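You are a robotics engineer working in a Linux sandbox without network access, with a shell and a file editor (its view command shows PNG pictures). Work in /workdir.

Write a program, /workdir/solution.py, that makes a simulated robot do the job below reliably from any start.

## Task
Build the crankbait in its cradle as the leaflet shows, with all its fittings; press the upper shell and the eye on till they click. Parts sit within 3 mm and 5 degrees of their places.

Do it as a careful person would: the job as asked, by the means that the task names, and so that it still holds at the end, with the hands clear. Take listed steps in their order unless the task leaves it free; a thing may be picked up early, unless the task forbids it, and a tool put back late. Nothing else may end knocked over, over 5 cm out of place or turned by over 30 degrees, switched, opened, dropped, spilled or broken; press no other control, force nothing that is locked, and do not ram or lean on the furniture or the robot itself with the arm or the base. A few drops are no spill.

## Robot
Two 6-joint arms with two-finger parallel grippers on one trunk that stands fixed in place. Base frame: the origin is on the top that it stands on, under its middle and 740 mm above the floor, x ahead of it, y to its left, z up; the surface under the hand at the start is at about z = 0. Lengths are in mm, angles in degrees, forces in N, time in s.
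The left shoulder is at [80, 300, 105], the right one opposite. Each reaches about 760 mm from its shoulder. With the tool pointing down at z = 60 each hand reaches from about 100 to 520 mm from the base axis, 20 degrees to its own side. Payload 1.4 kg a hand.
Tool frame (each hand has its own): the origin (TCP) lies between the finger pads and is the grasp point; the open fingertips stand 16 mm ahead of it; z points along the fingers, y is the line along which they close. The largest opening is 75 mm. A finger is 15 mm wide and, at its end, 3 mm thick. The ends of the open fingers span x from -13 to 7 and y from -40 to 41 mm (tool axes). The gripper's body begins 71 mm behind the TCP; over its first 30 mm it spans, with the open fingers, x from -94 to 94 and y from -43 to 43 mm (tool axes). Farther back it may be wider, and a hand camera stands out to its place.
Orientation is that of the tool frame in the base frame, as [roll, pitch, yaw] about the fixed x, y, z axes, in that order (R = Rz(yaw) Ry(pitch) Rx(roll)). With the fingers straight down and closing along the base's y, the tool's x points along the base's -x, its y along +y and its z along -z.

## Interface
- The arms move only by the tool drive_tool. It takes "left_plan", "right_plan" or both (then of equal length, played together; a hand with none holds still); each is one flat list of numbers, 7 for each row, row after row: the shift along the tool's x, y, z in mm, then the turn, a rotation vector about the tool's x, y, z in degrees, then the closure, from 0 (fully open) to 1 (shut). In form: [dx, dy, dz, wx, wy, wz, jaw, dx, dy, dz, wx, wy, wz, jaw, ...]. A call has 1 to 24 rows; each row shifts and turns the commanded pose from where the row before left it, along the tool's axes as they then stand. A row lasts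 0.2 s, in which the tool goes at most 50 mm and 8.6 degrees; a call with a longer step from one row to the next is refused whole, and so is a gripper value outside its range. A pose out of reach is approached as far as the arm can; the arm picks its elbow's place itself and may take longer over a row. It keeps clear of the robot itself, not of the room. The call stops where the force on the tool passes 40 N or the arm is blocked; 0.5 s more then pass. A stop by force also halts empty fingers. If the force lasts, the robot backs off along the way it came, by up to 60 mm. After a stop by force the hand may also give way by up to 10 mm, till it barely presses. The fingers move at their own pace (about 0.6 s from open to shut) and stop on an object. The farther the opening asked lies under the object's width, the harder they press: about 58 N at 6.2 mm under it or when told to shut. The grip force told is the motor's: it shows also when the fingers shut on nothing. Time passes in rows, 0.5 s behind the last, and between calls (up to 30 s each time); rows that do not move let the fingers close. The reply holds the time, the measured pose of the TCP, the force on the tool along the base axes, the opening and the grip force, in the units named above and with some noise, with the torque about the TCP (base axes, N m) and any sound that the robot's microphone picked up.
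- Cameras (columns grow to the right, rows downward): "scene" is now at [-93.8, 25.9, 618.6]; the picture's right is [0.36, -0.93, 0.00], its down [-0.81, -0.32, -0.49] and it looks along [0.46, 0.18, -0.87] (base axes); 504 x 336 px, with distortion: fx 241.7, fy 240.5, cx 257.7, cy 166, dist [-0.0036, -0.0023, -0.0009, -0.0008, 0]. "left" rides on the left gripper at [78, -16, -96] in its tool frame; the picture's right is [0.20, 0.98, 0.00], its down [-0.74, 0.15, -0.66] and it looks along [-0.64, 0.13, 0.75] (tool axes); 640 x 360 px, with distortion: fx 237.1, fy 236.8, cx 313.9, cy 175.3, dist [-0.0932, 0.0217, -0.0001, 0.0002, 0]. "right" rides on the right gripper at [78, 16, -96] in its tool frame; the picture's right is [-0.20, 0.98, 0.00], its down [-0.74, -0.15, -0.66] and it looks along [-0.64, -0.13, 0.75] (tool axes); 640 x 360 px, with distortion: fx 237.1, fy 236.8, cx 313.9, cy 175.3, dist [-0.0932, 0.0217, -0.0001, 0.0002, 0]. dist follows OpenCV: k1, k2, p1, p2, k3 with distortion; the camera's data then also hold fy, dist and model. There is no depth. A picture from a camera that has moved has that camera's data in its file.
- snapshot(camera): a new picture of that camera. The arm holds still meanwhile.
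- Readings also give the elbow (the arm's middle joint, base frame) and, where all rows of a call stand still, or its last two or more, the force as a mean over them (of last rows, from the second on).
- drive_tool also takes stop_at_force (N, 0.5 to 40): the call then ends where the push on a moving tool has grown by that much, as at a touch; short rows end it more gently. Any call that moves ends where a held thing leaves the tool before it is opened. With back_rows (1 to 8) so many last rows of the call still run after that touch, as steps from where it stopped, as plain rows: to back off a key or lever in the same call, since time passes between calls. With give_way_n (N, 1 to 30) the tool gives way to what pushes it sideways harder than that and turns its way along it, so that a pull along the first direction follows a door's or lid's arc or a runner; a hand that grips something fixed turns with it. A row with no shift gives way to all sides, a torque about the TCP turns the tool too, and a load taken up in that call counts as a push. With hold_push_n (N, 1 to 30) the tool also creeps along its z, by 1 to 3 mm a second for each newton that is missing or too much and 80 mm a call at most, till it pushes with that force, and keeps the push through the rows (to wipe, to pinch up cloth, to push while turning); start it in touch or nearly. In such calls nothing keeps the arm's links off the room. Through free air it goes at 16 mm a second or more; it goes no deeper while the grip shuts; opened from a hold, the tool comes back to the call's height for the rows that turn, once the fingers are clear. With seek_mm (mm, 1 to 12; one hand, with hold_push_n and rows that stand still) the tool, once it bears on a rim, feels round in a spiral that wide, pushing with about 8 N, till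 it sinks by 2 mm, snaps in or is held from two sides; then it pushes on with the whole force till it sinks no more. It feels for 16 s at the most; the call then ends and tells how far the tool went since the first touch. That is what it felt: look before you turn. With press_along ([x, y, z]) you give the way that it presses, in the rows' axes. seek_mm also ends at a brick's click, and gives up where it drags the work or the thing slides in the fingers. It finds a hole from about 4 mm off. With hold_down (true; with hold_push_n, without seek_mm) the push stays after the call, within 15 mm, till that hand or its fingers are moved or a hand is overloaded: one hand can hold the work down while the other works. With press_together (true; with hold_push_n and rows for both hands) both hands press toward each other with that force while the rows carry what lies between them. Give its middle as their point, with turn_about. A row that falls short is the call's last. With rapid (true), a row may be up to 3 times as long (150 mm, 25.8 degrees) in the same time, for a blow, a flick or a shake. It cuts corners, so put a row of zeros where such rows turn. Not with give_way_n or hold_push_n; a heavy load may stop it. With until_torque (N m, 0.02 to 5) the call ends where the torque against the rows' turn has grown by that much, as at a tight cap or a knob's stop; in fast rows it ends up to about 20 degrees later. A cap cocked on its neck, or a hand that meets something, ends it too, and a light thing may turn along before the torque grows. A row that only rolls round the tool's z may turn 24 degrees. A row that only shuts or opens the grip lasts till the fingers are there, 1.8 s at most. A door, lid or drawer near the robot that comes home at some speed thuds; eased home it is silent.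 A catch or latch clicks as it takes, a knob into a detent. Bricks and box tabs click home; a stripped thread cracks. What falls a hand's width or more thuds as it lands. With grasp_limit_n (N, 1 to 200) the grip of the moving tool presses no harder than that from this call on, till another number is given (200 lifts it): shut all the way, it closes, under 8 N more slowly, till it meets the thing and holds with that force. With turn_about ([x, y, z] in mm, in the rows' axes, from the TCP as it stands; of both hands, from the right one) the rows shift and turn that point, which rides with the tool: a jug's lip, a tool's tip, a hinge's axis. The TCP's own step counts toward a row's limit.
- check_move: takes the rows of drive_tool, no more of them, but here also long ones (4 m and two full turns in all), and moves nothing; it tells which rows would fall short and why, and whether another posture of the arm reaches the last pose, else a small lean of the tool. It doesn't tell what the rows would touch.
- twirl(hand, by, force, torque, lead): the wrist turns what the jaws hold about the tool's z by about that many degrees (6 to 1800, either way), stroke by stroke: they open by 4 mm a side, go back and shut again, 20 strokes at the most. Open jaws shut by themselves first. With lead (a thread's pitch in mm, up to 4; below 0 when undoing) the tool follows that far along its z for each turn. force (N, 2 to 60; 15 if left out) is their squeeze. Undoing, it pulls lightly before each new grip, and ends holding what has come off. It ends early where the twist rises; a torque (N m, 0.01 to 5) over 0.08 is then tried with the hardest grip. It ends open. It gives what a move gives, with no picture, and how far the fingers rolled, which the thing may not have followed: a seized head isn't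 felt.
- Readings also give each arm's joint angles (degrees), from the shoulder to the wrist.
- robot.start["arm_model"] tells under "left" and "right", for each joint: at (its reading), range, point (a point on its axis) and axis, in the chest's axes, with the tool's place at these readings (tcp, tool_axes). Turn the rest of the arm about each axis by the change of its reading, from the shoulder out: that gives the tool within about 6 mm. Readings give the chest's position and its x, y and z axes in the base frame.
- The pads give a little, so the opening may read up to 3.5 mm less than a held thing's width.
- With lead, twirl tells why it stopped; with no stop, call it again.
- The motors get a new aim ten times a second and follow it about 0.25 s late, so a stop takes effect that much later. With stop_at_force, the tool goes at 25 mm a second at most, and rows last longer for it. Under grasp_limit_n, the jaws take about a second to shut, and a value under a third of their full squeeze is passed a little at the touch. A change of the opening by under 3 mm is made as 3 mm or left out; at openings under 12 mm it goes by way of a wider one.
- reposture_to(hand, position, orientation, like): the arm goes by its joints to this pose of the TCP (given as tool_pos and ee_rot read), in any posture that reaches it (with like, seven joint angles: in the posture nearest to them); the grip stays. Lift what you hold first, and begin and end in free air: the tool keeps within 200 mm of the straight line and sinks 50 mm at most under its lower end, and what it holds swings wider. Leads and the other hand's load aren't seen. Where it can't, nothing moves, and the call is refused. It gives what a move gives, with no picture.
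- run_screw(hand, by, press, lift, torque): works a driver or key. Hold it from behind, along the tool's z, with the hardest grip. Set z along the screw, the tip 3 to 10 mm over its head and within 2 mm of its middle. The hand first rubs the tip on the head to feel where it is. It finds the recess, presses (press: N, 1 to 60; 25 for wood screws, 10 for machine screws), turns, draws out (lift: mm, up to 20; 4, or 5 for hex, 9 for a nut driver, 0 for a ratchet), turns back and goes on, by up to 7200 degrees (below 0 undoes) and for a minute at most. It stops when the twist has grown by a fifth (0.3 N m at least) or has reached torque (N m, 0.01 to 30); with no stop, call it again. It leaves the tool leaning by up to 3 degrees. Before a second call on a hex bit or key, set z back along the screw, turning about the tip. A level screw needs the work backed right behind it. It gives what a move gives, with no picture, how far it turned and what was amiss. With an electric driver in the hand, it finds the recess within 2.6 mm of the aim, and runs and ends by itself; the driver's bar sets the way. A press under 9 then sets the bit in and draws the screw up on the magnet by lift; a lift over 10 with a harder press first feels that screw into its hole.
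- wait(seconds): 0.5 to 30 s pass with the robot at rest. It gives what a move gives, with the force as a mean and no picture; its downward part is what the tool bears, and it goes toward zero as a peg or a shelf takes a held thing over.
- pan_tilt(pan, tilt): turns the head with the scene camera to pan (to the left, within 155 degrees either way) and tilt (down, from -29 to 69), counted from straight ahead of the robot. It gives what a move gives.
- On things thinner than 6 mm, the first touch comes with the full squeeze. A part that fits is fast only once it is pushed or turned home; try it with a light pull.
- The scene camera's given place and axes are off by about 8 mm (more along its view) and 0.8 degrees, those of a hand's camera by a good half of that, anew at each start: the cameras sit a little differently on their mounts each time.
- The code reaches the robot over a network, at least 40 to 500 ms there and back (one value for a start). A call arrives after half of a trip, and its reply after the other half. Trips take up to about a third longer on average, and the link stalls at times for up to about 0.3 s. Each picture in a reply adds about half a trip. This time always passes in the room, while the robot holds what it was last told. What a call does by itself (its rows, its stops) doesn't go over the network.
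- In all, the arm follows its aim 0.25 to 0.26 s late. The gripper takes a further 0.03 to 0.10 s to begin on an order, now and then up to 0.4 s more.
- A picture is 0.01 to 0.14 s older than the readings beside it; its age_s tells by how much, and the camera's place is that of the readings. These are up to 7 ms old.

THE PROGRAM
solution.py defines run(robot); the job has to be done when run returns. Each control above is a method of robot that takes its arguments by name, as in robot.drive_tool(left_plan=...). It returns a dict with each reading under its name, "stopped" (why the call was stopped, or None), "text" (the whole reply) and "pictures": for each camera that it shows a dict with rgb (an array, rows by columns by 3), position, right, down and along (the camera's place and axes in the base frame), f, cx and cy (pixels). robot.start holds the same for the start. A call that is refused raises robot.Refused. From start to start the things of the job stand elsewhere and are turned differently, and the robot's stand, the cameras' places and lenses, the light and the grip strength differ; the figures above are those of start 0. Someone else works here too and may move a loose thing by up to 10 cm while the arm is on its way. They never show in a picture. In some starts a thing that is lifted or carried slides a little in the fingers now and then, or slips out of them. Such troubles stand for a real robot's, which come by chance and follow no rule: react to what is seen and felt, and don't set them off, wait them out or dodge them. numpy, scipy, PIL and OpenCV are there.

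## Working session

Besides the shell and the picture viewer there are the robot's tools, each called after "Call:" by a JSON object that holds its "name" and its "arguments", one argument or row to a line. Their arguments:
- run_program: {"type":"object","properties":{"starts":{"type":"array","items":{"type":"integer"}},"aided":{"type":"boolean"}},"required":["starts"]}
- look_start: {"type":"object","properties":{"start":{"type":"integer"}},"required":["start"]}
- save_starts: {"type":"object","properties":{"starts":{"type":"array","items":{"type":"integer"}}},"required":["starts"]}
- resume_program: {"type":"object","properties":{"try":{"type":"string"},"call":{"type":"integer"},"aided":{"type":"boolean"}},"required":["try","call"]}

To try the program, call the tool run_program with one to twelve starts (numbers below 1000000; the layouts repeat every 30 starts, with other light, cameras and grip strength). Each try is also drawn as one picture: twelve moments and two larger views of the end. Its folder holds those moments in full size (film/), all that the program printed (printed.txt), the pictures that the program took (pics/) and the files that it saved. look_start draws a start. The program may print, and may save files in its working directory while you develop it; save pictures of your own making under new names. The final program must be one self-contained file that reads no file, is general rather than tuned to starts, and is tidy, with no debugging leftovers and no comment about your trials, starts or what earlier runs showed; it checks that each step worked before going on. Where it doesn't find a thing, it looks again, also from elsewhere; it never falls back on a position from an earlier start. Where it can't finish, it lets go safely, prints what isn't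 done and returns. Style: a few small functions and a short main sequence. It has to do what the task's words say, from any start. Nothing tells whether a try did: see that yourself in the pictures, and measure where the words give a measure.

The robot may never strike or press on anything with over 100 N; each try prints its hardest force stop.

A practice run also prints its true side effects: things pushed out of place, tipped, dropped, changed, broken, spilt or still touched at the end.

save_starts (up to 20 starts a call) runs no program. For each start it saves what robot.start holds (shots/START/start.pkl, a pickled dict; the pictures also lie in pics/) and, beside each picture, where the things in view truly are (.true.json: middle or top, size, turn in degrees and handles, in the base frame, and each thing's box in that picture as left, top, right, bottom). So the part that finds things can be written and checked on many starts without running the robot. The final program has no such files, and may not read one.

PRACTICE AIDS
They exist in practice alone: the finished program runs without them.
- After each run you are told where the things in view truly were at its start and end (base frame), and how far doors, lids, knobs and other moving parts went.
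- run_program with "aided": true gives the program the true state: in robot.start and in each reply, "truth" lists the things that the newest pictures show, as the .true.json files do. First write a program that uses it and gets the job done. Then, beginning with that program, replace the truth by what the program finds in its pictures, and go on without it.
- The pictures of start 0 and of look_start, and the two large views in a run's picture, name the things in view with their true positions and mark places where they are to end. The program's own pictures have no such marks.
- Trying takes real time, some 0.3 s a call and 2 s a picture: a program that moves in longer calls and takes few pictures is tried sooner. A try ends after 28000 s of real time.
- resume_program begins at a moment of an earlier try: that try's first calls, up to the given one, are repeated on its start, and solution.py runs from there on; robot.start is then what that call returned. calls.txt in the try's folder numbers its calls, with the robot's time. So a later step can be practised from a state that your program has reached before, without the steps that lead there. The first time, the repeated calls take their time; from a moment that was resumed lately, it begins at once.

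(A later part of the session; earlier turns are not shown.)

```bash
cd /workdir; cat src/h_plan.py src/j_skills.py
```

```text
# ---------------------------------------------------------------- planning

GAP, HOVER = 6, 36
PARKED = np.array([-20, -20, 55, 55, 90, 0])


def hand_cloud():
    """Points on the hand with its fingers shut, and the way that each goes as they open."""
    finger = [(x, y, z) for z in (16, 13, 10, 6, 2, -3, -9, -16, -23, -30, -38)
              for x in np.linspace(7, np.interp(z, [-46, -30, -9, 16], [-70, -47, -27, -4.5]), 5)
              for y in np.linspace(0, GAP + np.interp(z, [-46, -30, -9, 16], [30, 16.2, 7.7, 2.8]), 3)]
    body = [*itertools.product(np.linspace(-90, 7, 9), np.linspace(-52, 52, 9), [-46]),
            *itertools.product((62, 78, 94), (-32, 0, 32), (-80, -112)),
            *np.vstack([level(circle(-44, 0, 42, 8), z) for z in (-100, -150, -200, -250)])]
    return (np.vstack([finger, np.multiply(finger, (1, -1, 1)), body]),
            np.repeat([(0, .5, 0), (0, -.5, 0), (0, 0, 0)], [len(finger), len(finger), len(body)], axis=0))


HAND, SPREAD = hand_cloud()


def cloud(arm):
    """Points on a hand and on what it holds, in the tool frame."""
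    points = HAND + (arm.opening - 2 * GAP * (not arm.load)) * SPREAD
    return np.vstack([points, moved(arm.load.offset, arm.load.shape.corners)]) if arm.load else points


def sunk(maps, tools, clouds):
    """How deep the points that ride on each tool pose lie under each height map."""
    points = clouds @ tools[:, :3, :3].swapaxes(1, 2) + tools[:, None, :3, 3]
    k = cells(points)
    return [(heights[k] - points[..., 2]).max(1) for heights in maps]


def effort(arm, tools, widths, ground, hover=HOVER, slack=0):
    """How awkward each tool pose is; infinite where it cannot be had, even with some slack."""
    shape, widths = tools.shape[:-2], np.broadcast_to(widths, tools.shape[:-2]).ravel()
    tools = tools.reshape(-1, 4, 4)
    cost = np.full(len(tools), np.inf)
    likely = np.nonzero((arm.links.solve(tools, rounds=0)[1] > -8) & (tools[:, 2, 2] < -.5))[0]
    for k in np.array_split(likely, len(likely) // 400 + 1):
        q, room = arm.solve(tools[k], 2)
        room = np.minimum(room - 2.5, arm.solve(at(z=hover) @ tools[k], 2)[1]) if hover else room - 2.5
        hard, soft = sunk(ground, tools[k], HAND + widths[k, None, None] * SPREAD)
        steep = np.maximum(-tools[k, 2, :3] @ unit(np.array([-78, 0, 112])), .2)
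        awkward = np.minimum(1 / steep ** 2 - 1, 7) + 4 * (1 + tools[k, 2, 2])
        tight = np.maximum([(8 - room) / 3, soft / 4, 2 * hard, (60 - q[:, 2]) / 3 * bool(hover)], 0).sum(0)
        snagged = sum(np.maximum(0, 6 - norm(q - snag, axis=1) / 5) for snag in arm.snags)
        cost[k] = np.where((room > -slack / 2) & (hard < .1 + slack), awkward + tight + snagged, np.inf)
    return cost.reshape(shape)


def free_stops(part, ground):
    """Poses for a part on the bare mat (spot, yaw), and how tight a place each is."""
    room = cv2.distanceTransform((ground[1] < 3).astype(np.uint8), cv2.DIST_L2, 5)
    spots = np.mgrid[130:460:30, -330:460:30].reshape(2, -1).T
    spots = spots[np.argsort(norm(spots - (200, 0), axis=1))]
    stops = np.array([at(*spot, -part.foot) for spot in spots])[:, None] @ [turn(z=yaw) for yaw in range(0, 360, 15)]
    corners = np.vstack(part.shape.solids)
    body = np.vstack([corners, (corners + corners.mean(0)) / 2])
    room = room[cells(body @ stops[..., :3, :3].swapaxes(-1, -2) + stops[..., None, :3, 3])].min(-1)
    good = np.nonzero(room.max(1) > 12)[0][:36]
    return stops[good], np.where(room > 8, np.maximum(30 - room, 0) / 4, np.inf)[good]


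def route(bench, part, aside=False):
    """A part's next move, to its seat or to a stop on the mat.

    Gives the arm, the grip, the poses in which to take and to leave the part, and whether that is its seat.
    """
    ground, holder = bench.ground(part), part.anchor if part.held else None
    grips = part.grips + ([Grip(inv(part.offset), holder.opening)] if holder else [])
    G, widths, extra = (np.array([getattr(grip, key) for grip in grips]) for key in ('T', 'width', 'cost'))

    def table(poses, wanted, slack=0):
        cost = np.full(poses.shape[:-2] + wanted.shape, np.inf)
        for a, (arm, k) in enumerate(zip(bench.arms, wanted)):
            cost[..., a, k] = effort(arm, poses[..., None, :, :] @ G[k], widths[k], ground, slack=slack) + extra[k] / 2
        return cost

    every = np.ones((2, len(grips)), bool)
    starts, ends = part.twins(part.T), part.twins(at(z=part.rise) @ part.goal)
    take, give = table(starts, every & (not holder), 3 * (part.tries > 6)), table(ends, every)
    if holder:
        take[0, bench.arms.index(holder), -1] = 0
        give[..., -1] = table(ends, take[0] == 0, 4)[..., -1]
    if part.hook:
        entry = table(at(z=part.depth) @ ends @ part.hook.entry, every, 4)
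        give = np.maximum(give, np.minimum(entry, give + 15))
    total = take.min(0) + give + 1000 * aside
    seats, bother = len(ends), 25 if part.shape is LIP else 7 if part.slug else 12
    if total.min() > bother + 2:
        stops, tight = free_stops(part, ground)
        onward = (table(stops, np.isfinite(give.min(0))) + give.min(0)).min((2, 3))
        onward = onward.min(1, keepdims=True) if part.round else onward
        onward = np.minimum(onward, 40 + norm(stops[..., :3, 3] - part.goal[:3, 3], axis=-1) / 20)
        askew = holder or starts[:, 2, 2].max() < .9
        for tilt in (0, -8, 8, -16, 16, 90, 104) if askew else (0,):
            trouble = bother + (tilt / 10) ** 2 + 40 * (0 < abs(tilt) < 90 and part.shape is LIP)
            if trouble > total.min():
                break
            leaning = turn(x=tilt) if part.shape is HANGER or part.shape is LIP and tilt >= 90 else turn(y=tilt)
            leave = at(z=part.foot - moved(leaning, part.shape.corners)[:, 2].min()) @ stops @ leaning
            if tilt == 90:
                onward = np.minimum(table(leave, every & (G[:, 2, 2] < -.5)).min((2, 3)), 60)
            cost = take.min(0) + table(at(z=2) @ leave, np.isfinite(take.min(0)), 4 if holder else 2) + trouble
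            total = np.concatenate([total, (cost + (onward + tight)[..., None, None]).reshape(-1, *every.shape)])
            ends = np.concatenate([ends, leave.reshape(-1, 4, 4)])
    if not np.isfinite(total.min()):
        raise Trouble(f'no hand can move the {part.name}')
    end, a, g = np.unravel_index(total.argmin(), total.shape)
    return bench.arms[a], grips[g], starts[take[:, a, g].argmin()], ends[end], end < seats


def swing(bench, arm, goal):
    """Takes an arm to joint angles, over what stands on the table."""
    start, ground, points = arm.aim + arm.trim, bench.ground()[1:], cloud(arm)
    s = np.linspace(0, 1, 41)[:, None]
    bump, options = np.minimum(1, 6 * np.minimum(s, 1 - s)), []
    for lift in (0, 3, 6, 10, 15, 22, 30, 40):
        path = start + (goal - start) * (np.clip(1.25 * s - .125, 0, 1) if lift else s) - bump * [0, lift, 0, 0, 0, 0]
        path[:, 1] = np.maximum(path[:, 1], min(-50, start[1], goal[1]))
        poses = arm.pose(path)
        away = np.minimum(*(norm(poses[:, :2, 3] - end[:2, 3], axis=1) for end in poses[[0, -1]]))
        depth = sunk(ground, poses, points)[0] + np.minimum(8 + away / 2, 30)
        cramp = np.maximum(-arm.links.room(path, poses), 0).sum()
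        options.append((np.maximum(depth, 0).sum() + 100 * cramp + lift, lift, path, poses))
    _, _, path, poses = min(options, key=lambda option: option[:2])
    hops = np.array([unstep(inv(a) @ b) for a, b in zip(poses, poses[1:])])
    rows = np.r_[0, np.cumsum(np.maximum(norm(hops[:, :3], axis=1) / 38, norm(hops[:, 3:], axis=1) / 7.5) + 1e-6)]
    marks = np.linspace(0, rows[-1], int(rows[-1]) + 2)[1:]
    if not arm.play(np.array([np.interp(marks, rows, angles) for angles in path.T]).T):
        raise Trouble(f'the {arm.side} arm was stopped on its way')


def park(bench, arm):
    if not arm.parked:
        swing(bench, arm, PARKED)
        arm.parked = True


def travel(bench, arm, T):
    """Takes a hand to a pose in free air, with the other one out of the way."""
    park(bench, bench.arms[arm is bench.arms[0]])
    swing(bench, arm, arm.solve(T)[0])


def view(bench, point, distance, arms=None, shun=()):
    """Looks at a point from about a distance, and from another side than any of the eyes to shun."""
    ground, options = [bench.ground()[1] + margin for margin in (10, 50)], []
    turned = np.array([hand(0, 0, 0, yaw, lean) for yaw in range(0, 360, 15) for lean in range(-30, 56, 7)])
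    for arm, farther, aside in itertools.product(arms or bench.arms, (1, .85, 1.25), (0, -.55, .55)):
        cameras, tools = turned @ arm.mount, turned.copy()
        rays = cameras[:, :3, :3] @ unit(np.array([aside, -.35, 1]))
        tools[:, :3, 3] = point - farther * distance * rays - cameras[:, :3, 3]
        cost = 3 * arm.parked + 8 * abs(farther - 1) + 3 * abs(aside) + 6 * (1 + rays[:, 2])
        cost += abs(arm.links.solve(tools, rounds=0)[0] - arm.q).max(1) / 100
        for eye in shun:
            apart = .4 if norm((eye - point)[:2]) < 1 else .85
            cost += 12 * np.maximum(0, 1 - norm(rays - unit(point - eye), axis=1) / apart)
        k = cost < min([option[0] for option in options], default=np.inf)
        if k.any():
            cost = cost[k] + effort(arm, tools[k], 75, ground, 0)
            options.append((cost.min(), arm, tools[k][cost.argmin()]))
    cost, arm, T = min(options, key=lambda option: option[0])
    if not np.isfinite(cost):
        raise Trouble('no hand camera can look there')
    travel(bench, arm, T)
    return bench.look(arm)


# ---------------------------------------------------------------- handling the parts

def calibrate(arm):
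    """Finds where a camera truly sits on its hand, from how the fingers show."""
    views, T = [], inv(arm.mount)
    for opening in (75, 50, 25):
        arm.set_jaws(opening)
        picture = arm.snapshot()
        picture.camera = at()
        views.append((picture, fingers(arm.opening)))
    cov = upright(T, 4, 4, 8, .4, .4, .4)
    firsts = [locate(*views[-1], [at(z=z) @ T], cov, 20).T for z in range(-25, 26, 5)]
    arm.mount = inv(best(fit(views, first, cov, (6, 4, 3, 2, 1.5), T) for first in firsts).T)


def refit(bench, arm, part, reach):
    """Fits a lying part anew from where the hand is."""
    sigmas = (reach / 4, reach / 4, *((.1, .1, .1) if part.flat else (3, 3, 3)), reach / 3)
    found = locate(bench.look(arm), part.shape, [part.T], sigmas, reach)
    if found.score < (.35 if part.slug else .45):
        raise Trouble(f'the {part.name} is not where it was')
    part.put(found.T, part.anchor)


def in_hand(offset, *sigmas):
    """A spread along the tool's axes and about the pads, told in the axes of what they hold."""
    J = np.array([unstep(inv(offset) @ PADS @ step(d) @ inv(PADS) @ offset) for d in .01 * np.eye(6)]).T / .01
    return J @ spread(*sigmas) @ J.T


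def clamped(part, swing=0):
    """A part's pose in the tool frame as the pads allow it: slid along them or swung about them, and no more."""
    slip = unstep(inv(PADS) @ part.offset @ part.grip.T @ PADS) * [1, 0, 1, 0, 1, 0]
    return PADS @ turn(y=swing) @ step(slip) @ inv(PADS) @ inv(part.grip.T)


def track(bench, arm):
    """Sees how a part sits in the fingers. Slugs mirror false edges, so it takes more to move them."""
    part, picture = arm.load, bench.look(arm)
    twist = 1 if part.shape is LIP else 3
    cov = in_hand(part.offset, *((.7, .7, .1, .1, .1, 1) if part.slug else (.3, .5, .3, 1, 3, twist)))
    found = fit([(picture, part.shape)], part.T, cov, (2.5, 2, 1.5), arm.T @ clamped(part))
    if found.score < .85:
        swung = [arm.T @ clamped(part, swing) for swing in range(-24, 25, 8)]
        slid = locate(picture, part.shape, swung, in_hand(part.offset, 2.5, .5, 2.5, 1, 6, twist), 10)
        gain = slid.score * min(1, slid.count / max(found.count, 1)) - found.score
        if gain > .25 and tilt_of(inv(part.T) @ slid.T) < 13 if part.slug else gain > .08:
            found = slid
    if found.score > (.62 if part.slug else .5):
        part.put(found.T, arm)
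    return picture


def release(bench, arm):
    """Stops pushing, lets a part settle between the loosened fingers, and lifts them clear."""
    part, arm.load, opening = arm.load, None, arm.opening
    arm.play([arm.q] * 2)
    if part:
        part.put(part.T)
        arm.set_jaws(opening + 4.5)
    arm.gape = opening + 2 * GAP
    rise(arm)


def rise(arm):
    for height in (HOVER, HOVER / 2, HOVER / 4):
        if arm.solve(at(z=height) @ arm.T)[1] > -1:
            return arm.move(at(z=height) @ arm.T, 8)


def gap_under(arm, T, heights):
    """How far a hand and what it holds would be over a height map in a pose."""
    return -sunk([heights], T[None], cloud(arm))[0][0]


def descend(arm, T, touch):
    """Goes down to a pose and makes up for how far the hand lags, or goes on till the fingertips touch the floor."""
    if touch:
        return arm.move(at(z=-4) @ T, 4)
    lag = 0
    for _ in range(3):
        arm.move(at(z=-lag) @ T, 5)
        if arm.T[2, 3] - T[2, 3] < .7:
            break
        lag += min(arm.T[2, 3] - T[2, 3], 1.5)


def poke(bench, point, lift):
    """The arm and the tool pose that best bring the shut fingertips to a point."""
    tools = np.array([pinch(*point, point[2], yaw, lean) for yaw in range(0, 360, 15) for lean in range(-30, 41, 5)])
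    ground = bench.ground()
    costs = np.array([effort(arm, at(z=lift) @ tools, -2 * GAP, ground) + 10 * (1 + tools[:, 2, 2]) + arm.parked
                      for arm in bench.arms])
    a, k = np.unravel_index(costs.argmin(), costs.shape)
    if not np.isfinite(costs[a, k]):
        raise Trouble('no fingertip gets there')
    bench.arms[a].set_jaws(0, 30)
    return bench.arms[a], tools[k]


def rake(bench, part):
    """Pulls a part toward the nearer arm with the shut fingers."""
    middle, floor = part.middle, bench.floor(part)
    way = unit((bench.arms[int(middle[1] < 0)].links.points[0] - middle) * (1, 1, 0))
    behind = middle - np.arange(120)[:, None] * way
    start = behind[(grown(bench.solid([part]), 5)[cells(behind)] > 0).sum() + 8]
    arm, T = poke(bench, np.r_[start[:2], grown(floor, 8)[cells(start)] + 1], 0)
    travel(bench, arm, at(z=HOVER) @ T)
    arm.settle(at(z=20) @ T)
    descend(arm, T, part.small)
    T = at(*60 * way) @ T
    arm.move(at(z=max(9 * part.shell, 4 - gap_under(arm, T, floor))) @ T, 3)
    arm.move(at(*-6 * way) @ arm.T)
    rise(arm)


def pick(bench, part):
    try:
        arm, grip, pose, _, _ = route(bench, part)
    except Trouble:
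        if part.anchor is None and bench.solid([bench.cradle])[cells(part.middle)] < 0:
            rake(bench, part)
        raise
    part.put(pose, part.anchor)
    arm.set_jaws(grip.width + 2 * GAP)
    travel(bench, arm, at(z=HOVER) @ part.T @ grip.T)
    refit(bench, arm, part, 20)
    arm.settle(at(z=18) @ part.T @ grip.T)
    refit(bench, arm, part, 8)
    descend(arm, part.T @ grip.T, not part.shell and gap_under(arm, part.T @ grip.T, bench.floor(part)) < 1.5)
    arm.set_jaws(0, 60 if part.hook else 45)
    if not .4 * grip.width < arm.opening or abs(arm.opening - grip.width + 1.5) > (7 if part.shell else 3):
        release(bench, arm)
        raise Trouble(f'the fingers missed the {part.name}')
    bench.look(arm)
    part.offset = step(unstep(inv(arm.T) @ part.T @ grip.T) * [1, 0, 1, 0, 1, 0]) @ inv(grip.T)
    part.anchor, part.grip, part.flat, part.clicks = arm, grip, False, bench.clicks
    arm.load, arm.gripping = part, arm.opening
    rise(arm)
    track(bench, arm)


class Seat:
    """The place that a held part goes to, and the tool poses over it."""

    def __init__(self, part, T, host=None):
        self.part, self.host, self.offset = part, host, inv(host.T) @ T if host else T

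    @property
    def T(self):
        return self.host.T @ self.offset if self.host else self.offset

    def over(self, z, entry=np.eye(4)):
        return at(z=z) @ self.T @ entry @ inv(self.part.offset)

    def miss(self):
        return (self.part.T - self.T)[:3, 3]


def watch(bench, arm):
    return bench.look(arm) if arm.load.shape.colour in (GREY, BRASS) else track(bench, arm)


def hover(bench, arm, T):
    """Takes a hand over the cradle, and looks where that is."""
    travel(bench, arm, T)
    (track if arm.load else Bench.look)(bench, arm)
    if not bench.oriented:
        check_cradle(bench, arm)
        travel(bench, arm, T)


def line_up(bench, arm, seat, *place, leeway=.7):
    """Brings a held part to a place over its seat, till the camera shows it there."""
    for _ in range(4):
        arm.settle(seat.over(*place))
        watch(bench, arm)
        if norm(((seat.over(*place) - arm.T) @ seat.part.offset)[:2, 3]) < leeway:
            break


def hook_in(bench, arm, part, seat, attempt):
    """Dips one corner of a part into its recess, pushes it into the corner there, and levels it.

    A part that has not caught slides on past its seat under that push.
    """
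    entries = [step(unstep(part.hook.entry) * share) for share in (1, .7, .45)]
    entry = next((E for E in entries if arm.solve(seat.over(part.depth, E))[1] > 1), entries[-1])
    line_up(bench, arm, seat, part.depth + 3, entry, leeway=1.2)
    push, dip = 2.5 * seat.T[:3, :3] @ part.hook.way - UP, seat.over(part.depth - 3.8 - attempt, entry)
    arm.bear(moved(part.offset, part.hook.corner), (dip, 0 * UP, 6), (dip, push, 6), (dip, push, 2),
             (seat.over(max(part.depth - 6, 0)), push, 6), (seat.over(0), push, 4))
    watch(bench, arm)
    miss = seat.T[:3, :3].T @ seat.miss() - .6 * part.hook.way
    return norm(miss[:2]) < part.hook.leeway and miss[2] < max(part.depth - 6, 2.6)


def work_in(bench, arm, part, seat):
    """Lowers a part into its seat with a wiggle. If it stands on the rim instead, that shows how deep it is held."""
    line_up(bench, arm, seat, part.depth + 4)
    arm.move(seat.over(part.depth - 1), 2)
    arm.wiggle(seat.over(max(part.depth - 5, part.rise - 1.5)))
    ray = unit(seat.T[:3, 3] - watch(bench, arm).eye)
    if part.shape is EYE:
        return norm(seat.miss()[:2]) < 1.8
    if seat.miss()[2] > part.depth - 1.6:
        part.put(at(*ray * np.clip(.7 * (part.depth - seat.miss()[2]) / ray[2], -2, 2)) @ part.T, arm)
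        return False
    arm.wiggle(seat.over(part.rise - 1.5))
    watch(bench, arm)
    return seat.miss()[2] < part.depth - (6 if part.spots else 4)


def insert(bench, arm, part, end):
    """Brings a held part over its seat and puts it in; false if it will not go."""
    seat = Seat(part, at(z=-part.rise) @ end, part.host)
    for attempt in range(3):
        hover(bench, arm, seat.over(HOVER))
        went = hook_in(bench, arm, part, seat, attempt) if part.hook else work_in(bench, arm, part, seat)
        if went or bench.snapped(part):
            release(bench, arm)
            part.doubt()
            return True
        arm.play([arm.q] * 2)
        rise(arm)
    return False


def set_down(bench, arm, part, end):
    seat = Seat(part, end)
    travel(bench, arm, seat.over(HOVER / 2))
    track(bench, arm)
    arm.settle(seat.over(5))
    track(bench, arm)
    arm.move(seat.over(-4), 1.5)
    release(bench, arm)


def let_down(bench, arm):
    """Lowers what a hand holds on whatever lies beneath, and lets go."""
    drop = gap_under(arm, arm.T, np.maximum(bench.solid(), bench.floor(arm.load)))
    with contextlib.suppress(Trouble):
        arm.move(at(z=-drop - 3) @ arm.T, 5)
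    release(bench, arm)


def carry(bench, part, aside=False):
    """Takes a held part to its seat, or to the mat where this grip won't do; false if it balks at its seat."""
    try:
        arm, _, _, end, seat = route(bench, part, aside)
    except Trouble:
        let_down(bench, part.anchor)
        raise
    if seat:
        return insert(bench, arm, part, end)
    set_down(bench, arm, part, end)
    return True


def press(bench, part, spot):
    """Pushes on a spot of a part with the shut fingers; true once the part has clicked."""
    point = moved(part.goal, [*spot, part.shape.corners[:, 2].max()])
    arm, T = poke(bench, point, 6)
    aim, tip = inv(part.goal) @ T, moved(inv(T), point)
    hover(bench, arm, at(z=HOVER) @ part.goal @ aim)
    arm.settle(at(z=9) @ part.goal @ aim)
    bench.look(arm)
    touch = at(z=-1) @ part.goal @ aim
    for force in (17, 31):
        arm.bear(tip, (touch, 0 * UP, 6), (touch, -force * UP, 8), (touch, -force * UP, 5), (touch, 0 * UP, 5))
        if bench.snapped(part):
            break
    rise(arm)
    return bench.snapped(part)
```

```bash
cd /workdir; cat src/d_fit.py src/f_parts.py; cat lv.py
```

```text
# ---------------------------------------------------------------- fitting shapes to pictures

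GLARE = 5


class Picture:
    """A picture, where its camera stood, and what stands in the way in it."""

    def __init__(self, data, camera=None):
        self.rgb = data['rgb']
        self.focal = np.array([data['f'], data.get('fy', data['f'])])
        self.centre = np.array([data['cx'], data['cy']])
        self.lens = np.array(data.get('dist', np.zeros(5)), float)
        self.size = np.array(self.rgb.shape[1::-1])
        told = frame([data['right'], data['down'], data['along']], data['position'])
        self.camera = told if camera is None else camera
        self.screens, self.above = [], None

    @functools.lru_cache(2)
    def hues(self):
        """Each pixel's colour, counted from the mat's."""
        red, green, blue = cv2.split(np.log(cv2.GaussianBlur(np.float32(self.rgb), (0, 0), .7) + 8))
        hue = cv2.merge([red - green, blue - green])
        mat = within(hue, [(-.5, -.1), (-.4, .1)]) & (self.rgb[..., 1] > 40)
        hue -= np.median(hue[::3, ::3][mat[::3, ::3]], axis=0)
        hue[self.rgb[..., 1] > 238] = GLARE
        return hue

    @functools.lru_cache(4)
    def image(self, kind, soft=0):
        """The image to look for edges in: softened by so much, or else in linear light.

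        Steel is told by its hue alone, and brass gets its colour back where it glares.
        """
        image = np.float32(self.rgb)
        if kind == 'steel':
            image[:] = np.interp(self.hues()[..., 1:], (0, .2), (180, 220))
        elif kind == 'brass':
            glare = grown(np.interp(image[..., 1], (225, 242), (0, 1)), 1)
            image[..., 2] *= cv2.GaussianBlur(1 - glare, (0, 0), .7)
        return cv2.GaussianBlur(image, (0, 0), soft) if soft else cv2.pow(image / 255, 2.2)

    def likeness(self, shape, T, shifts=np.zeros((1, 2))):
        """The share of a shape that has its colour, at each shift. A tipped mirror has any, unless seen edge-on."""
        points = moved(T, shape.facing(T[2, :3]).inner)
        uv = self.pixels(points[self.shows(points, but=shape)])
        if shape.mirror and tilt_of(T) > 25:
            return np.full(len(shifts), float(unit(self.eye - T[:3, 3]) @ T[:3, 2] > .6))
        if shape.colour is None or len(uv) < 5:
            return np.ones(len(shifts))
        return within(sample(self.hues(), uv[:, None] + shifts), shape.colour).mean(0)

    @property
    def eye(self):
        return self.camera[:3, 3]

    def pixels(self, points):
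        p = moved(inv(self.camera), points)
        depth = np.maximum(p[..., 2], 1e-3)
        x, y = np.clip(p[..., 0] / depth, -3, 3), np.clip(p[..., 1] / depth, -3, 3)
        k1, k2, p1, p2, _ = self.lens
        r = x * x + y * y
        grow = 1 + k1 * r + k2 * r * r
        return np.stack([x * grow + 2 * p1 * x * y + p2 * (r + 2 * x * x),
                         y * grow + 2 * p2 * x * y + p1 * (r + 2 * y * y)], -1) * self.focal + self.centre

    def rays(self, pixels):
        K = np.diag([*self.focal, 1.])
        K[:2, 2] = self.centre
        flat = cv2.undistortPointsIter(np.array(pixels, float).reshape(-1, 1, 2), K, self.lens,
                                       None, None, (3, 30, 1e-6))[:, 0]
        return unit(np.c_[flat, np.ones(len(flat))] @ self.camera[:3, :3].T)

    def on_level(self, pixels, z):
        rays = self.rays(pixels)
        return self.eye + rays * (z - self.eye[2]) / np.minimum(rays[:, 2:], -1e-3)

    def shows(self, points, but=None, border=4):
        """Which points are in the frame and behind none of the screens."""
        uv = self.pixels(points)
        seen = ((uv > border) & (uv < self.size - 1 - border)).all(1)
        for shape, T, margin in self.screens:
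            if shape is not but:
                seen &= ~shape.hides(moved(inv(T), self.eye), moved(inv(T), points), margin)
        return seen

    def edges(self, shape, T):
        """A shape's visible edges: their points on it, pixels, normals and tints."""
        points, ways, tints = shape.facing(T[2, :3]).edges(moved(inv(T), self.eye))
        k = self.shows(moved(T, points), but=shape)
        uv = self.pixels(moved(T, points[k]))
        way = unit(self.pixels(moved(T, points[k] + .1 * ways[k])) - uv)
        return points[k], uv, np.c_[-way[:, 1], way[:, 0]], tints[k]


def within(hue, colour):
    """Which hues are of a colour; glare passes for that of a metal."""
    glare = (colour in (GREY, BRASS)) & (abs(hue[..., 1] - GLARE) < 3)
    return (cv2.inRange(hue, *np.transpose(colour)) > 0) | glare


def grown(image, radius):
    return cv2.dilate(image, cv2.getStructuringElement(cv2.MORPH_ELLIPSE, (2 * radius + 1,) * 2))


def sample(image, uv, how=cv2.INTER_LINEAR):
    return cv2.remap(image, np.ascontiguousarray(uv, np.float32), None, how, borderMode=cv2.BORDER_REPLICATE)


def contrast(slope, tints):
    """The strength of colour slopes (edge, place, colour) of the kind that the tints ask."""
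    strength, free = (slope @ np.float32(unit(tints))[..., None])[..., 0], ~tints.any(1)
    strength[free] = np.sqrt(slope[free] ** 2 @ np.ones(3, np.float32))
    return strength


def find_edges(image, uv, normals, tints, reach):
    """How far along each normal the edge truly lies, and how much to trust that."""
    s = np.arange(-reach - 3, reach + 3.01, .25)
    line = uv[:, None] + s[:, None] * normals[:, None]
    aside = normals[:, None, ::-1] * [.6, -.6]
    light = sum(sample(image, line + k * aside, cv2.INTER_CUBIC) for k in (-1, 0, 1)) / 3
    shade = np.maximum(light, 1e-6) ** (1 / 2.2) * 255
    strength = contrast(4 * gaussian_filter1d(shade, 2, axis=1, order=1), tints)
    peak = (strength >= np.roll(strength, 1, 1)) & (strength >= np.roll(strength, -1, 1)) & (abs(s) <= reach)
    rank = np.sqrt(np.maximum(strength, 0)) * np.exp(-.7 * (s / reach) ** 2) * peak
    k, rows = rank.argmax(1), np.arange(len(uv))
    slope = gaussian_filter1d(light, 2, axis=1, order=1)
    inside = shade[rows, np.maximum(k - 8, 0)] + 10
    kind = np.where(tints.any(1)[:, None], tints / inside ** 1.2, slope[rows, k])
    slope = np.maximum(np.einsum('ijk,ik->ij', slope, kind), 0) + 1e-15
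    offset = s[k]
    for _ in range(4):
        weight = slope * np.exp(-.5 * (s - offset[:, None]) ** 2)
        offset = weight @ s / weight.sum(1)
    trust = np.clip((strength[rows, k] - 2.5) / 8, 0, 1) * peak[rows, k] * (abs(offset - s[k]) < 1)
    glare = ((shade.min(2) > 250) & (abs(s - offset[:, None]) < 2)).any(1)
    return offset, trust * np.where(glare, .45, 1)


class Fit:
    """A pose, the share of the edges that bear it out, and how well it is known."""

    def __init__(self, T, score=0., count=0, cov=None):
        self.T, self.score, self.count, self.cov = T, score, count, cov


def best(fits):
    return max(fits, key=lambda found: found.score, default=Fit(None))


def spread(*sigmas):
    return np.diag(np.square(np.array(sigmas, float)))


def upright(T, *sigmas):
    """A spread along the base's axes, told in the axes of a pose."""
    R = block_diag(T[:3, :3], T[:3, :3])
    return R.T @ spread(*sigmas) @ R


def fit(views, T, cov, reaches=(4, 3, 2, 1.5), prior=None):
    """Moves a pose till its shape's edges lie on those in the views (picture, shape).

    One more unknown for each view takes up that all edges may seem a little too far out.
    """
    prior = T if prior is None else prior
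    blur, bleeds = views[0][1].blur, np.eye(len(views))
    firmness = np.linalg.inv(block_diag(cov, views[0][1].bleed ** 2 * bleeds))
    for reach in reaches:
        J, miss, trust = [np.zeros((0, len(firmness)))], [[]], [[]]
        for (picture, shape), bleed in zip(views, bleeds):
            points, uv, normals, tints = picture.edges(shape, T)
            if len(points):
                offset, weight = find_edges(picture.image(shape.kind), uv, normals, tints, reach + blur - 1)
                nudged = picture.pixels(moved(T, points[:, None] + .01 * np.eye(3)))
                pull = np.einsum('ijk,ik->ij', nudged - uv[:, None], normals) / .01
                J.append(np.c_[pull, np.radians(np.cross(points, pull)), np.tile(bleed, (len(uv), 1))])
                miss.append(offset)
                trust.append(weight)
        J, miss, trust = np.vstack(J), np.concatenate(miss), np.concatenate(trust)
        off, change = np.r_[unstep(inv(prior) @ T), 0 * bleeds[0]], np.zeros(len(firmness))
        for width in blur * np.geomspace(reach, max(.3, reach / 5), 5):
            weight = trust / (1 + ((miss - J @ change) / width) ** 2) ** 2 / (.4 * blur ** 2) ** 2
            H = J.T @ (weight[:, None] * J) + firmness
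            change = np.linalg.solve(H, J.T @ (weight * miss) - firmness @ off)
        T = T @ step(change[:6])
    agree = np.minimum(1, 2 * trust) * np.exp(-((miss - J @ change) / (.8 * blur)) ** 4)
    colour = min(1, 6 / blur ** 2 * max(picture.likeness(shape, T)[0] for picture, shape in views))
    return Fit(T, colour * agree.sum() / max(len(agree), views[0][1].least), len(agree), np.linalg.inv(H)[:6, :6])


def slide(picture, shape, T, reach):
    """The best shift of a shape across the picture, up to a reach in pixels: (score, pose)."""
    points, uv, normals, tints = picture.edges(shape, T)
    if len(points) < 10:
        return 0., T
    k = np.linspace(0, len(points) - 1, min(len(points), 120)).astype(int)
    uv, normals, tints = uv[k], normals[k], tints[k]
    stride = 1 if reach < 16 else 2
    s = np.arange(-reach, reach + 1, stride)
    shifts = np.stack(np.meshgrid(s, s), -1).reshape(-1, 2)
    soft = picture.image(shape.kind, .5 + .6 * stride)
    outer, inner = (sample(soft, np.float32(uv + side * normals)[:, None] + np.float32(shifts)) for side in (1, -1))
    score = np.tanh(contrast(outer - inner, tints) / 14).mean(0) - .05 * (shifts ** 2).sum(1) / reach ** 2
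    score += .8 * np.minimum(picture.likeness(shape, T, shifts), .25)
    a, b = picture.rays([uv.mean(0), uv.mean(0) + shifts[score.argmax()]])
    return score.max(), at(*picture.eye) @ turn(*np.degrees(np.cross(a, b))) @ at(*-picture.eye) @ T


def locate(picture, shape, guesses, cov, reach=12, keep=3):
    """The best fit of a shape near any of the guessed poses, with a spread in its own axes or sigmas in the base's."""
    slid = sorted(((*slide(picture, shape, T, reach), T) for T in guesses), key=lambda s: -s[0])
    fits = [(fit([(picture, shape)], T, cov if np.ndim(cov) == 2 else upright(guess, *cov), (6, 4, 3, 2, 1.5), guess), guess)
            for _, T, guess in slid[:keep]]
    return best([Fit(guesses[0], cov=np.eye(6)), *(found for found, guess in fits if found.T[2, :3] @ guess[2, :3] > .93)])


# ---------------------------------------------------------------- the parts and the ways to hold them

PAD, PADS = np.array([(7, -30), (7, 16), (-4.5, 16), (-47, -30)]), at(1, 0, 11)


class Grip:
    """A tool pose in a part's frame, and the part's width between the pads."""

    def __init__(self, T, width, cost=0.):
        self.T, self.width, self.cost = T, width, cost


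def pinch(x, y, z, low, yaw, lean):
    """The tool pose with the pads on a point and the fingertips no lower than low."""
    corners = moved(hand(0, 0, 0, 0, lean), np.insert(PAD, 1, 0, axis=1))
    lowest = corners[:, 2].argmin()
    height = corners[:, 2] - corners[lowest, 2]
    near = np.interp(z - low, height[lowest::-1], corners[lowest::-1, 0])
    far = np.interp(z - low, height[lowest:], corners[lowest:, 0])
    return at(x, y, low, yaw) @ hand(-min((near + far) / 2, near + 8), 0, -corners[lowest, 2], 0, lean)


def pinches(width, yaws, *holds, rest=np.eye(4), leans=range(-30, 41, 10)):
    """Grips at every lean for each hold (x, y, z, low, cost) on a part that lies in some pose of rest."""
    return [Grip(inv(rest) @ pinch(*hold, yaw, lean), width, cost) for *hold, cost in holds for yaw in yaws
            for lean in leans]


def shell_grips(z, *depths):
    return [grip for x in (-15, -30, 0, -45, 18)
            for grip in pinches(2 * half_width(x) + 1, (0, 180), *[(x, 0, z, low, cost + abs(x + 15) / 10)
                                                                   for low, cost in depths])]


def slug_grips(width):
    return [Grip(hand(0, 0, z, 0, lean) @ at(-1.25, 0, -13.5), width, cost)
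            for z, leans, cost in [(15, range(-65, 66, 5), 0), (17.5, range(-65, 66, 5), 1), (14, (-110, -90, 90, 110), 4)]
            for lean in leans]


def hanger_grips():
    tipped = [Grip(hand(0, y, 1.25, yaw, lean) @ at(-1.25, 0, -13), 12.2, 6)
              for y in (-17.5, -20) for yaw in (90, -90) for lean in (-65, -50, -35, 35, 50, 65)]
    holds = [(0, y, 1.5, low, cost) for y, low, cost in
             [(-21.5, -2.5, 0), (-20, -2.5, 1), (-18.5, -2.5, 3), (-20, -.6, 3), (-19, .3, 5)]]
    return pinches(12.2, (90, -90), *holds) + tipped


def fin_grips():
    return pinches(44, (0, 180), (52, 0, 1.5, -2.5, 0), (52, 0, 1.5, -.6, 2), (52, 0, 1.5, .3, 4))


def lip_grips():
    """By its faces or, when it has fallen over, by its ends: leaning far enough to stand it up, or just to move it."""
    grips = pinches(2.8, (0, 180), (14, 0, 7, 2, 0), (29, 0, 4, -4, 1))
    for side in (1, -1):
        fallen = at(z=1.4) @ turn(x=90 * side)
        grips += pinches(46.6, [90 * side], (23.3, -7.5 * side, 1.4, .3, 20), rest=fallen, leans=(44, 47))
        grips += pinches(48, [90 * side], (24, 0, 1.4, .3, 20), rest=fallen, leans=(-20, 0, 20))
    return grips


def eye_grips():
    leans = -33, -20, 0, 20, 35, 45
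    return (pinches(12, [0], (0, 0, 5.5, 2.8, 0), (0, 0, 6.5, 4.8, 5))
            + pinches(12, (0, 180), (0, 0, 6, 1.5, 5), rest=at(z=6) @ turn(y=90) @ at(z=-4.2), leans=leans)
            + pinches(12, [0], (0, 0, 4, .8, 5), rest=at(z=8) @ turn(x=180), leans=leans))


class Thing:
    """Something on the table. Its pose T, once known, may ride on an arm, a mark or another thing."""

    def __init__(self, name, shape):
        self.name, self.whole, self.host, self.anchor, self.offset, self.seen = name, shape, None, None, None, False
        self.slug, self.shell = shape in (WEIGHT, RATTLE), shape in (LOWER, UPPER)
        self.round, self.small = self.slug or shape is EYE, np.ptp(shape.corners[:, 0]) < 100

    @property
    def shape(self):
        return self.whole if self.held else self.whole.sunk if self.inserted else self.whole.loose

    @property
    def known(self):
        return self.offset is not None and getattr(self.anchor, 'known', True)

    @property
    def held(self):
        return isinstance(self.anchor, Arm) or isinstance(self.anchor, Thing) and self.anchor.held

    @property
    def inserted(self):
        return self.host is not None and self.anchor is self.host

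    @property
    def middle(self):
        return moved(self.T, self.shape.middle)

    @property
    def T(self):
        return self.offset if self.anchor is None else self.anchor.T @ self.offset

    def forget(self):
        self.anchor = self.offset = None

    def put(self, T, anchor=None):
        self.anchor, self.offset = anchor, T if anchor is None else inv(anchor.T) @ T


class Hook:
    """How a part is hooked in: the corner that dips first, its tilt, from where it slides home, and how near."""

    def __init__(self, corner, tilt, start, leeway):
        self.corner, self.way, self.leeway = corner, np.r_[-np.sign(start), 0], leeway
        self.entry = at(*start) @ at(*corner) @ turn(*tilt) @ inv(at(*corner))


class Part(Thing):
    """A thing that goes to a seat on its host; it starts to engage at a depth over that seat."""

    def __init__(self, name, shape, host, seat, depth, grips, on_board=None, hook=None, spots=()):
        super().__init__(name, shape)
        self.host, self.seat, self.depth, self.grips = host, seat, depth, grips
        self.on_board, self.hook, self.spots = on_board, hook, spots
        self.foot, self.rise = shape.corners[:, 2].min(), 3 if self.slug else 2 if shape is EYE else 0
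        self.placed = self.flat = self.balked = False
        self.grip, self.clicks, self.tries = None, 0, 0

    @property
    def goal(self):
        return self.host.T @ self.seat

    def doubt(self):
        """Takes the part to be in its seat, till a look has shown whether it is."""
        self.placed = False
        self.put(self.goal, self.host)

    def twins(self, T):
        """The poses that look the same as this one."""
        turns = [turn(z=yaw) for yaw in range(0, 360, 15)] if self.round else [at()]
        flips = [at(), at(z=20 * self.slug) @ turn(x=180)] if self.slug or self.shape is LIP else [at()]
        return np.array([T @ flip @ spin for flip in flips for spin in turns])


def leaflet(cradle):
    """The parts in the order in which they go in."""
    lower = Part('lower shell', LOWER, cradle, at(z=24), 8, shell_grips(-3, (-8.5, 0), (-5, 3)))
    slugs = [Part(f'{name} {k % 2 + 1}', shape, lower, at(x, y, -10.5), 10.5, slug_grips(2 * radius - 1.2))
             for k, ((x, y, radius), (name, shape)) in
             enumerate(zip(POCKETS, 2 * [('weight', WEIGHT)] + 2 * [('rattle', RATTLE)]))]
    hangers = [Part(f'hanger {k + 1}', HANGER, lower, at(x, y, -3), 3, hanger_grips(), at(-66 + 50 * k, -52, 22.3),
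                    Hook((8, 3, 0), (-11, 6), (-3, -2), 1.15)) for k, (x, y) in enumerate(RECESSES)]
    diving_lip = Part('lip', LIP, lower, SLIT @ at(1.2), 11, lip_grips(), at(-75, 6, 26),
                      Hook((0, 1.4, -10.8), (-11, -4), (3, -1.4), 3.5))
    tail_fin = Part('fin', FIN, lower, at(65, 0, -3), 3, fin_grips(), at(21, -60, 22),
                    Hook((0, 6.5, 0), (-6, -11), (2, -3), 2.3))
    upper = Part('upper shell', UPPER, lower, at(), 10, shell_grips(6, (1.8, 0), (4.5, 3)),
                 spots=[(0, 0), (-42, 4), (50, 0)])
    return [lower, *slugs, *hangers, diving_lip, tail_fin, upper,
            Part('eye', EYE, upper, at(*SOCKET, 10), 4, eye_grips(), at(45, 10, 18), spots=[(0, 0)])]
"""lv.py run [first_call last_call] : list looks; with v: montage of crops about the fingertips; f: full frames"""
from dev import *
SH={'cradle':CRADLE,'board':BOARD,'lower':LOWER,'upper':UPPER,'weight':WEIGHT,'rattle':RATTLE,'hanger':HANGER,'lip':LIP,'fin':FIN,'eye':EYE}
exec(open('x_truth.py').read()); WSUNK,RSUNK,WLOOSE=WEIGHT.sunk,RATTLE.sunk,WEIGHT.loose
def load(run):
    f=open(sorted(glob.glob(f'runs/{run}*/log.pkl'),key=len)[0],'rb'); L=[]
    try:
        while True: L.append(pickle.load(f))
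    except (EOFError,pickle.UnpicklingError): pass
    return L[0] if isinstance(L[0],list) else L
def pic_of(e):
    p=Picture(dict(rgb=e['rgb'] if e['rgb'].ndim==3 else cv2.imdecode(e['rgb'],1),f=e['cal'][0][0],fy=e['cal'][0][1],cx=e['cal'][1][0],cy=e['cal'][1][1],dist=e['cal'][2],right=[1,0,0],down=[0,1,0],along=[0,0,1],position=[0,0,0]),e['camera'])
    p.screens=[(fingers(e['opening']),e['tool'],1),(palm(e['opening']),e['tool'],1)]+[(SH[k.split()[0]],T,-1 if 'shell' in k else .5) for k,T in e['T'].items()]
    return p
def truth_of(e,name,near):
    n=NAMES.get(name) or NAMES.get(name[:-2]); L=[t for t in e['truth'] if t['name']==n]
    return min(L,key=lambda t:norm(t['centre']-near)) if L else None
if __name__=='__main__':
    L=load(sys.argv[1]); a,b=int(sys.argv[2]),int(sys.argv[3]); mode=sys.argv[4] if len(sys.argv)>4 else ''; ims=[]
    for e in L:
        if not a<=e['n']<=b: continue
        if e['kind']=='note': print('  >>',e['text']); continue
        if e['kind']!='look':
            if 'c' in mode and e['kind']!='snapshot':
                r=e['r']; side='left' if 'left_plan' in e['kw'] else 'right'; print('     #%d'%e['n'],e['kind'],side,len(e['kw'].get(side+'_plan',[]))//7,'t',r['clock'],r[side+'_tool_pos'],'F',r[side+'_contact_force'],'open',r[side+'_opening'],r[side+'_grasp_force'],r['stopped'] or '')
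            continue
        fits=[f for f in e['fits'] if f[0] and {'WLOOSE':'WEIGHT','WSUNK':'WEIGHT','RSUNK':'RATTLE'}.get(f[0][0],f[0][0]).lower()==e['tag'].split(' ')[0]]; txt=''
        if fits:
            f=fits[-1]; t=truth_of(e,e['tag'],f[1][:3,3]); txt='fit %s y%.1f t%.1f s%.2f n%d'%(f[1][:3,3].round(1),yaw_of(f[1]),tilt_of(f[1]),f[2],f[3])
            if t: txt+=' true %s y%d t%d'%([int(x) for x in t['centre']],t['yaw'],t['tilt'])
        if 'q' not in mode: print('#%d'%e['n'],e['tag'],e['where'],e['side'][0],'tip',moved(e['tool'],[1,0,16]).round(1),'o%.1f F%.1f'%(e['opening'],e['push']),''.join(s[0] for s in e['seen']),txt)
        if 'v' in mode or 'f' in mode:
            p=pic_of(e); last={}
            for f in e['fits']:
                if f[0] and f[2]>.2: last[f[0][0]]=f[1]
            items=[(globals()[k],T) for k,T in last.items()] if 'n' not in mode else []
            if 'f' in mode: im=draw(p,items,1)
            else:
                c=p.pixels(fits[-1][1][:3,3]) if fits and 'p' in mode else p.pixels(moved(e['tool'],[0,0,22])); im=draw(p,items,1 if 'w' in mode else 2,(c,*((400,280) if 'w' in mode else (200,140))),.8)
            cv2.putText(im,'%d %s'%(e['n'],e['where'].split('<')[0]),(3,14),0,.5,(0,255,255),1); ims.append(im)
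    if ims:
        if os.path.exists('v/a.png'): os.remove('v/a.png')
        mont(ims,'v/a.png',2 if 'f' in mode else 4 if len(ims)>6 else 3)
```

```bash
cd /workdir; ls runs/024_start42 runs/024_start42/pics | head -30; head -30 runs/024_start42/printed.txt; python3 lv.py 024_start42 0 40 c | head -60
```

```text
runs/024_start42:
calls.txt
film
film.png
log.pkl
pics
printed.txt
solution.py

runs/024_start42/pics:
000_left.json
000_left.png
000_right.json
000_right.png
000_scene.json
000_scene.png
002_left.json
002_left.png
004_left.json
004_left.png
006_left.json
006_left.png
009_right.json
009_right.png
011_right.json
011_right.png
013_right.json
013_right.png
the cradle is not to be found; trying again
cap
#760 cpu 427 rss ['211']
     #1 drive_tool left 1 t 1.1 [397.3, 294.6, 116.4] F [0.4, 0.8, 0.1] open 74.9 0.1 
     #3 drive_tool left 1 t 2.5 [397.3, 294.4, 116.4] F [0.0, 0.8, 0.0] open 50.0 0.1 
     #5 drive_tool left 1 t 3.9 [397.3, 294.4, 116.4] F [0.0, 0.0, 0.4] open 24.8 0.0 
     #7 drive_tool right 1 t 9.0 [398.5, -295.1, 121.7] F [-0.6, 0.2, -0.5] open 74.9 0.2 
     #9 drive_tool right 1 t 10.4 [398.6, -295.0, 121.7] F [0.3, -0.5, -0.6] open 50.0 0.1 
     #11 drive_tool right 1 t 11.9 [398.6, -295.0, 121.7] F [0.3, -0.6, -0.7] open 24.8 0.0 
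     #13 drive_tool right 24 t 19.3 [222.0, -324.2, 484.9] F [0.1, 0.6, 0.7] open 24.8 0.1 
     #14 drive_tool right 14 t 22.6 [211.1, -359.8, 587.0] F [-1.3, -0.2, 0.9] open 24.8 0.1 
     #15 drive_tool right 24 t 25.3 [178.2, -367.9, 454.9] F [0.4, 0.2, 1.9] open 24.8 0.1 
     #16 drive_tool right 24 t 26.6 [176.5, -367.0, 450.8] F [0.6, -0.1, 1.3] open 24.8 0.2 
     #17 drive_tool right 24 t 27.8 [174.8, -366.7, 446.4] F [0.4, 0.3, 0.9] open 24.8 0.1 
     #18 drive_tool right 24 t 29.0 [172.9, -367.0, 441.8] F [-0.9, 0.9, 3.8] open 24.8 0.2 
     #19 drive_tool right 24 t 30.1 [172.0, -367.4, 438.4] F [0.0, -0.8, 0.6] open 24.8 0.1 
     #20 drive_tool right 24 t 31.3 [171.3, -367.7, 435.0] F [-0.3, 0.7, 1.6] open 24.8 0.1 
     #21 drive_tool right 24 t 32.5 [169.0, -367.6, 430.6] F [0.1, -0.4, 0.8] open 24.8 0.0 
     #22 drive_tool right 24 t 33.7 [167.4, -367.4, 425.2] F [0.2, -0.5, 1.4] open 24.8 0.0 
     #23 drive_tool left 16 t 38.0 [303.4, 390.0, 543.9] F [0.3, -1.0, -2.6] open 24.8 0.1 
     #24 drive_tool right 24 t 39.1 [166.2, -367.6, 422.4] F [0.2, 0.2, 2.6] open 24.8 0.0 
     #25 drive_tool right 24 t 40.6 [165.0, -367.5, 418.5] F [0.0, -0.1, 1.0] open 24.8 0.1 
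     #26 drive_tool right 24 t 41.9 [164.3, -367.8, 415.7] F [0.6, -0.6, 1.6] open 24.8 0.1 
     #27 drive_tool right 24 t 43.3 [163.6, -367.5, 414.2] F [0.1, -1.0, 1.1] open 24.8 0.1 
     #28 drive_tool right 24 t 44.4 [162.2, -367.2, 410.7] F [-0.7, -0.1, 2.6] open 24.8 0.0 
     #29 drive_tool right 24 t 45.6 [161.0, -366.3, 407.1] F [-0.2, -0.7, -1.2] open 24.8 0.0 
     #30 drive_tool right 24 t 46.7 [160.3, -366.1, 404.5] F [0.3, -0.2, 2.0] open 24.8 0.1 
     #31 drive_tool right 24 t 47.9 [159.3, -366.0, 401.7] F [1.0, -1.6, 1.0] open 24.8 0.1 
     #32 drive_tool right 24 t 49.1 [158.8, -366.1, 398.1] F [-0.3, 0.7, -3.3] open 24.8 0.1 
     #33 drive_tool right 24 t 50.5 [158.2, -365.2, 396.7] F [-0.2, 0.3, 1.1] open 24.8 0.0 
     #34 drive_tool right 24 t 51.9 [158.2, -365.8, 394.4] F [0.1, -0.7, 1.6] open 24.8 0.0 
     #35 drive_tool right 24 t 53.0 [156.7, -364.6, 391.1] F [-0.5, -0.1, -1.5] open 24.8 0.1 
     #36 drive_tool right 24 t 54.3 [156.4, -365.5, 391.0] F [-0.1, 0.1, 0.3] open 24.8 0.1 
     #37 drive_tool right 24 t 55.6 [155.0, -365.3, 385.9] F [0.8, 0.6, -0.3] open 24.8 0.2 
     #38 drive_tool right 24 t 56.8 [154.2, -365.7, 384.4] F [-1.7, 0.4, 0.1] open 24.8 0.1 
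     #39 drive_tool right 24 t 58.1 [154.0, -365.4, 382.1] F [0.7, -0.1, 0.8] open 24.8 0.0 
     #40 drive_tool right 24 t 59.4 [152.8, -365.1, 379.2] F [-1.0, -1.0, 2.1] open 24.8 0.1 
```

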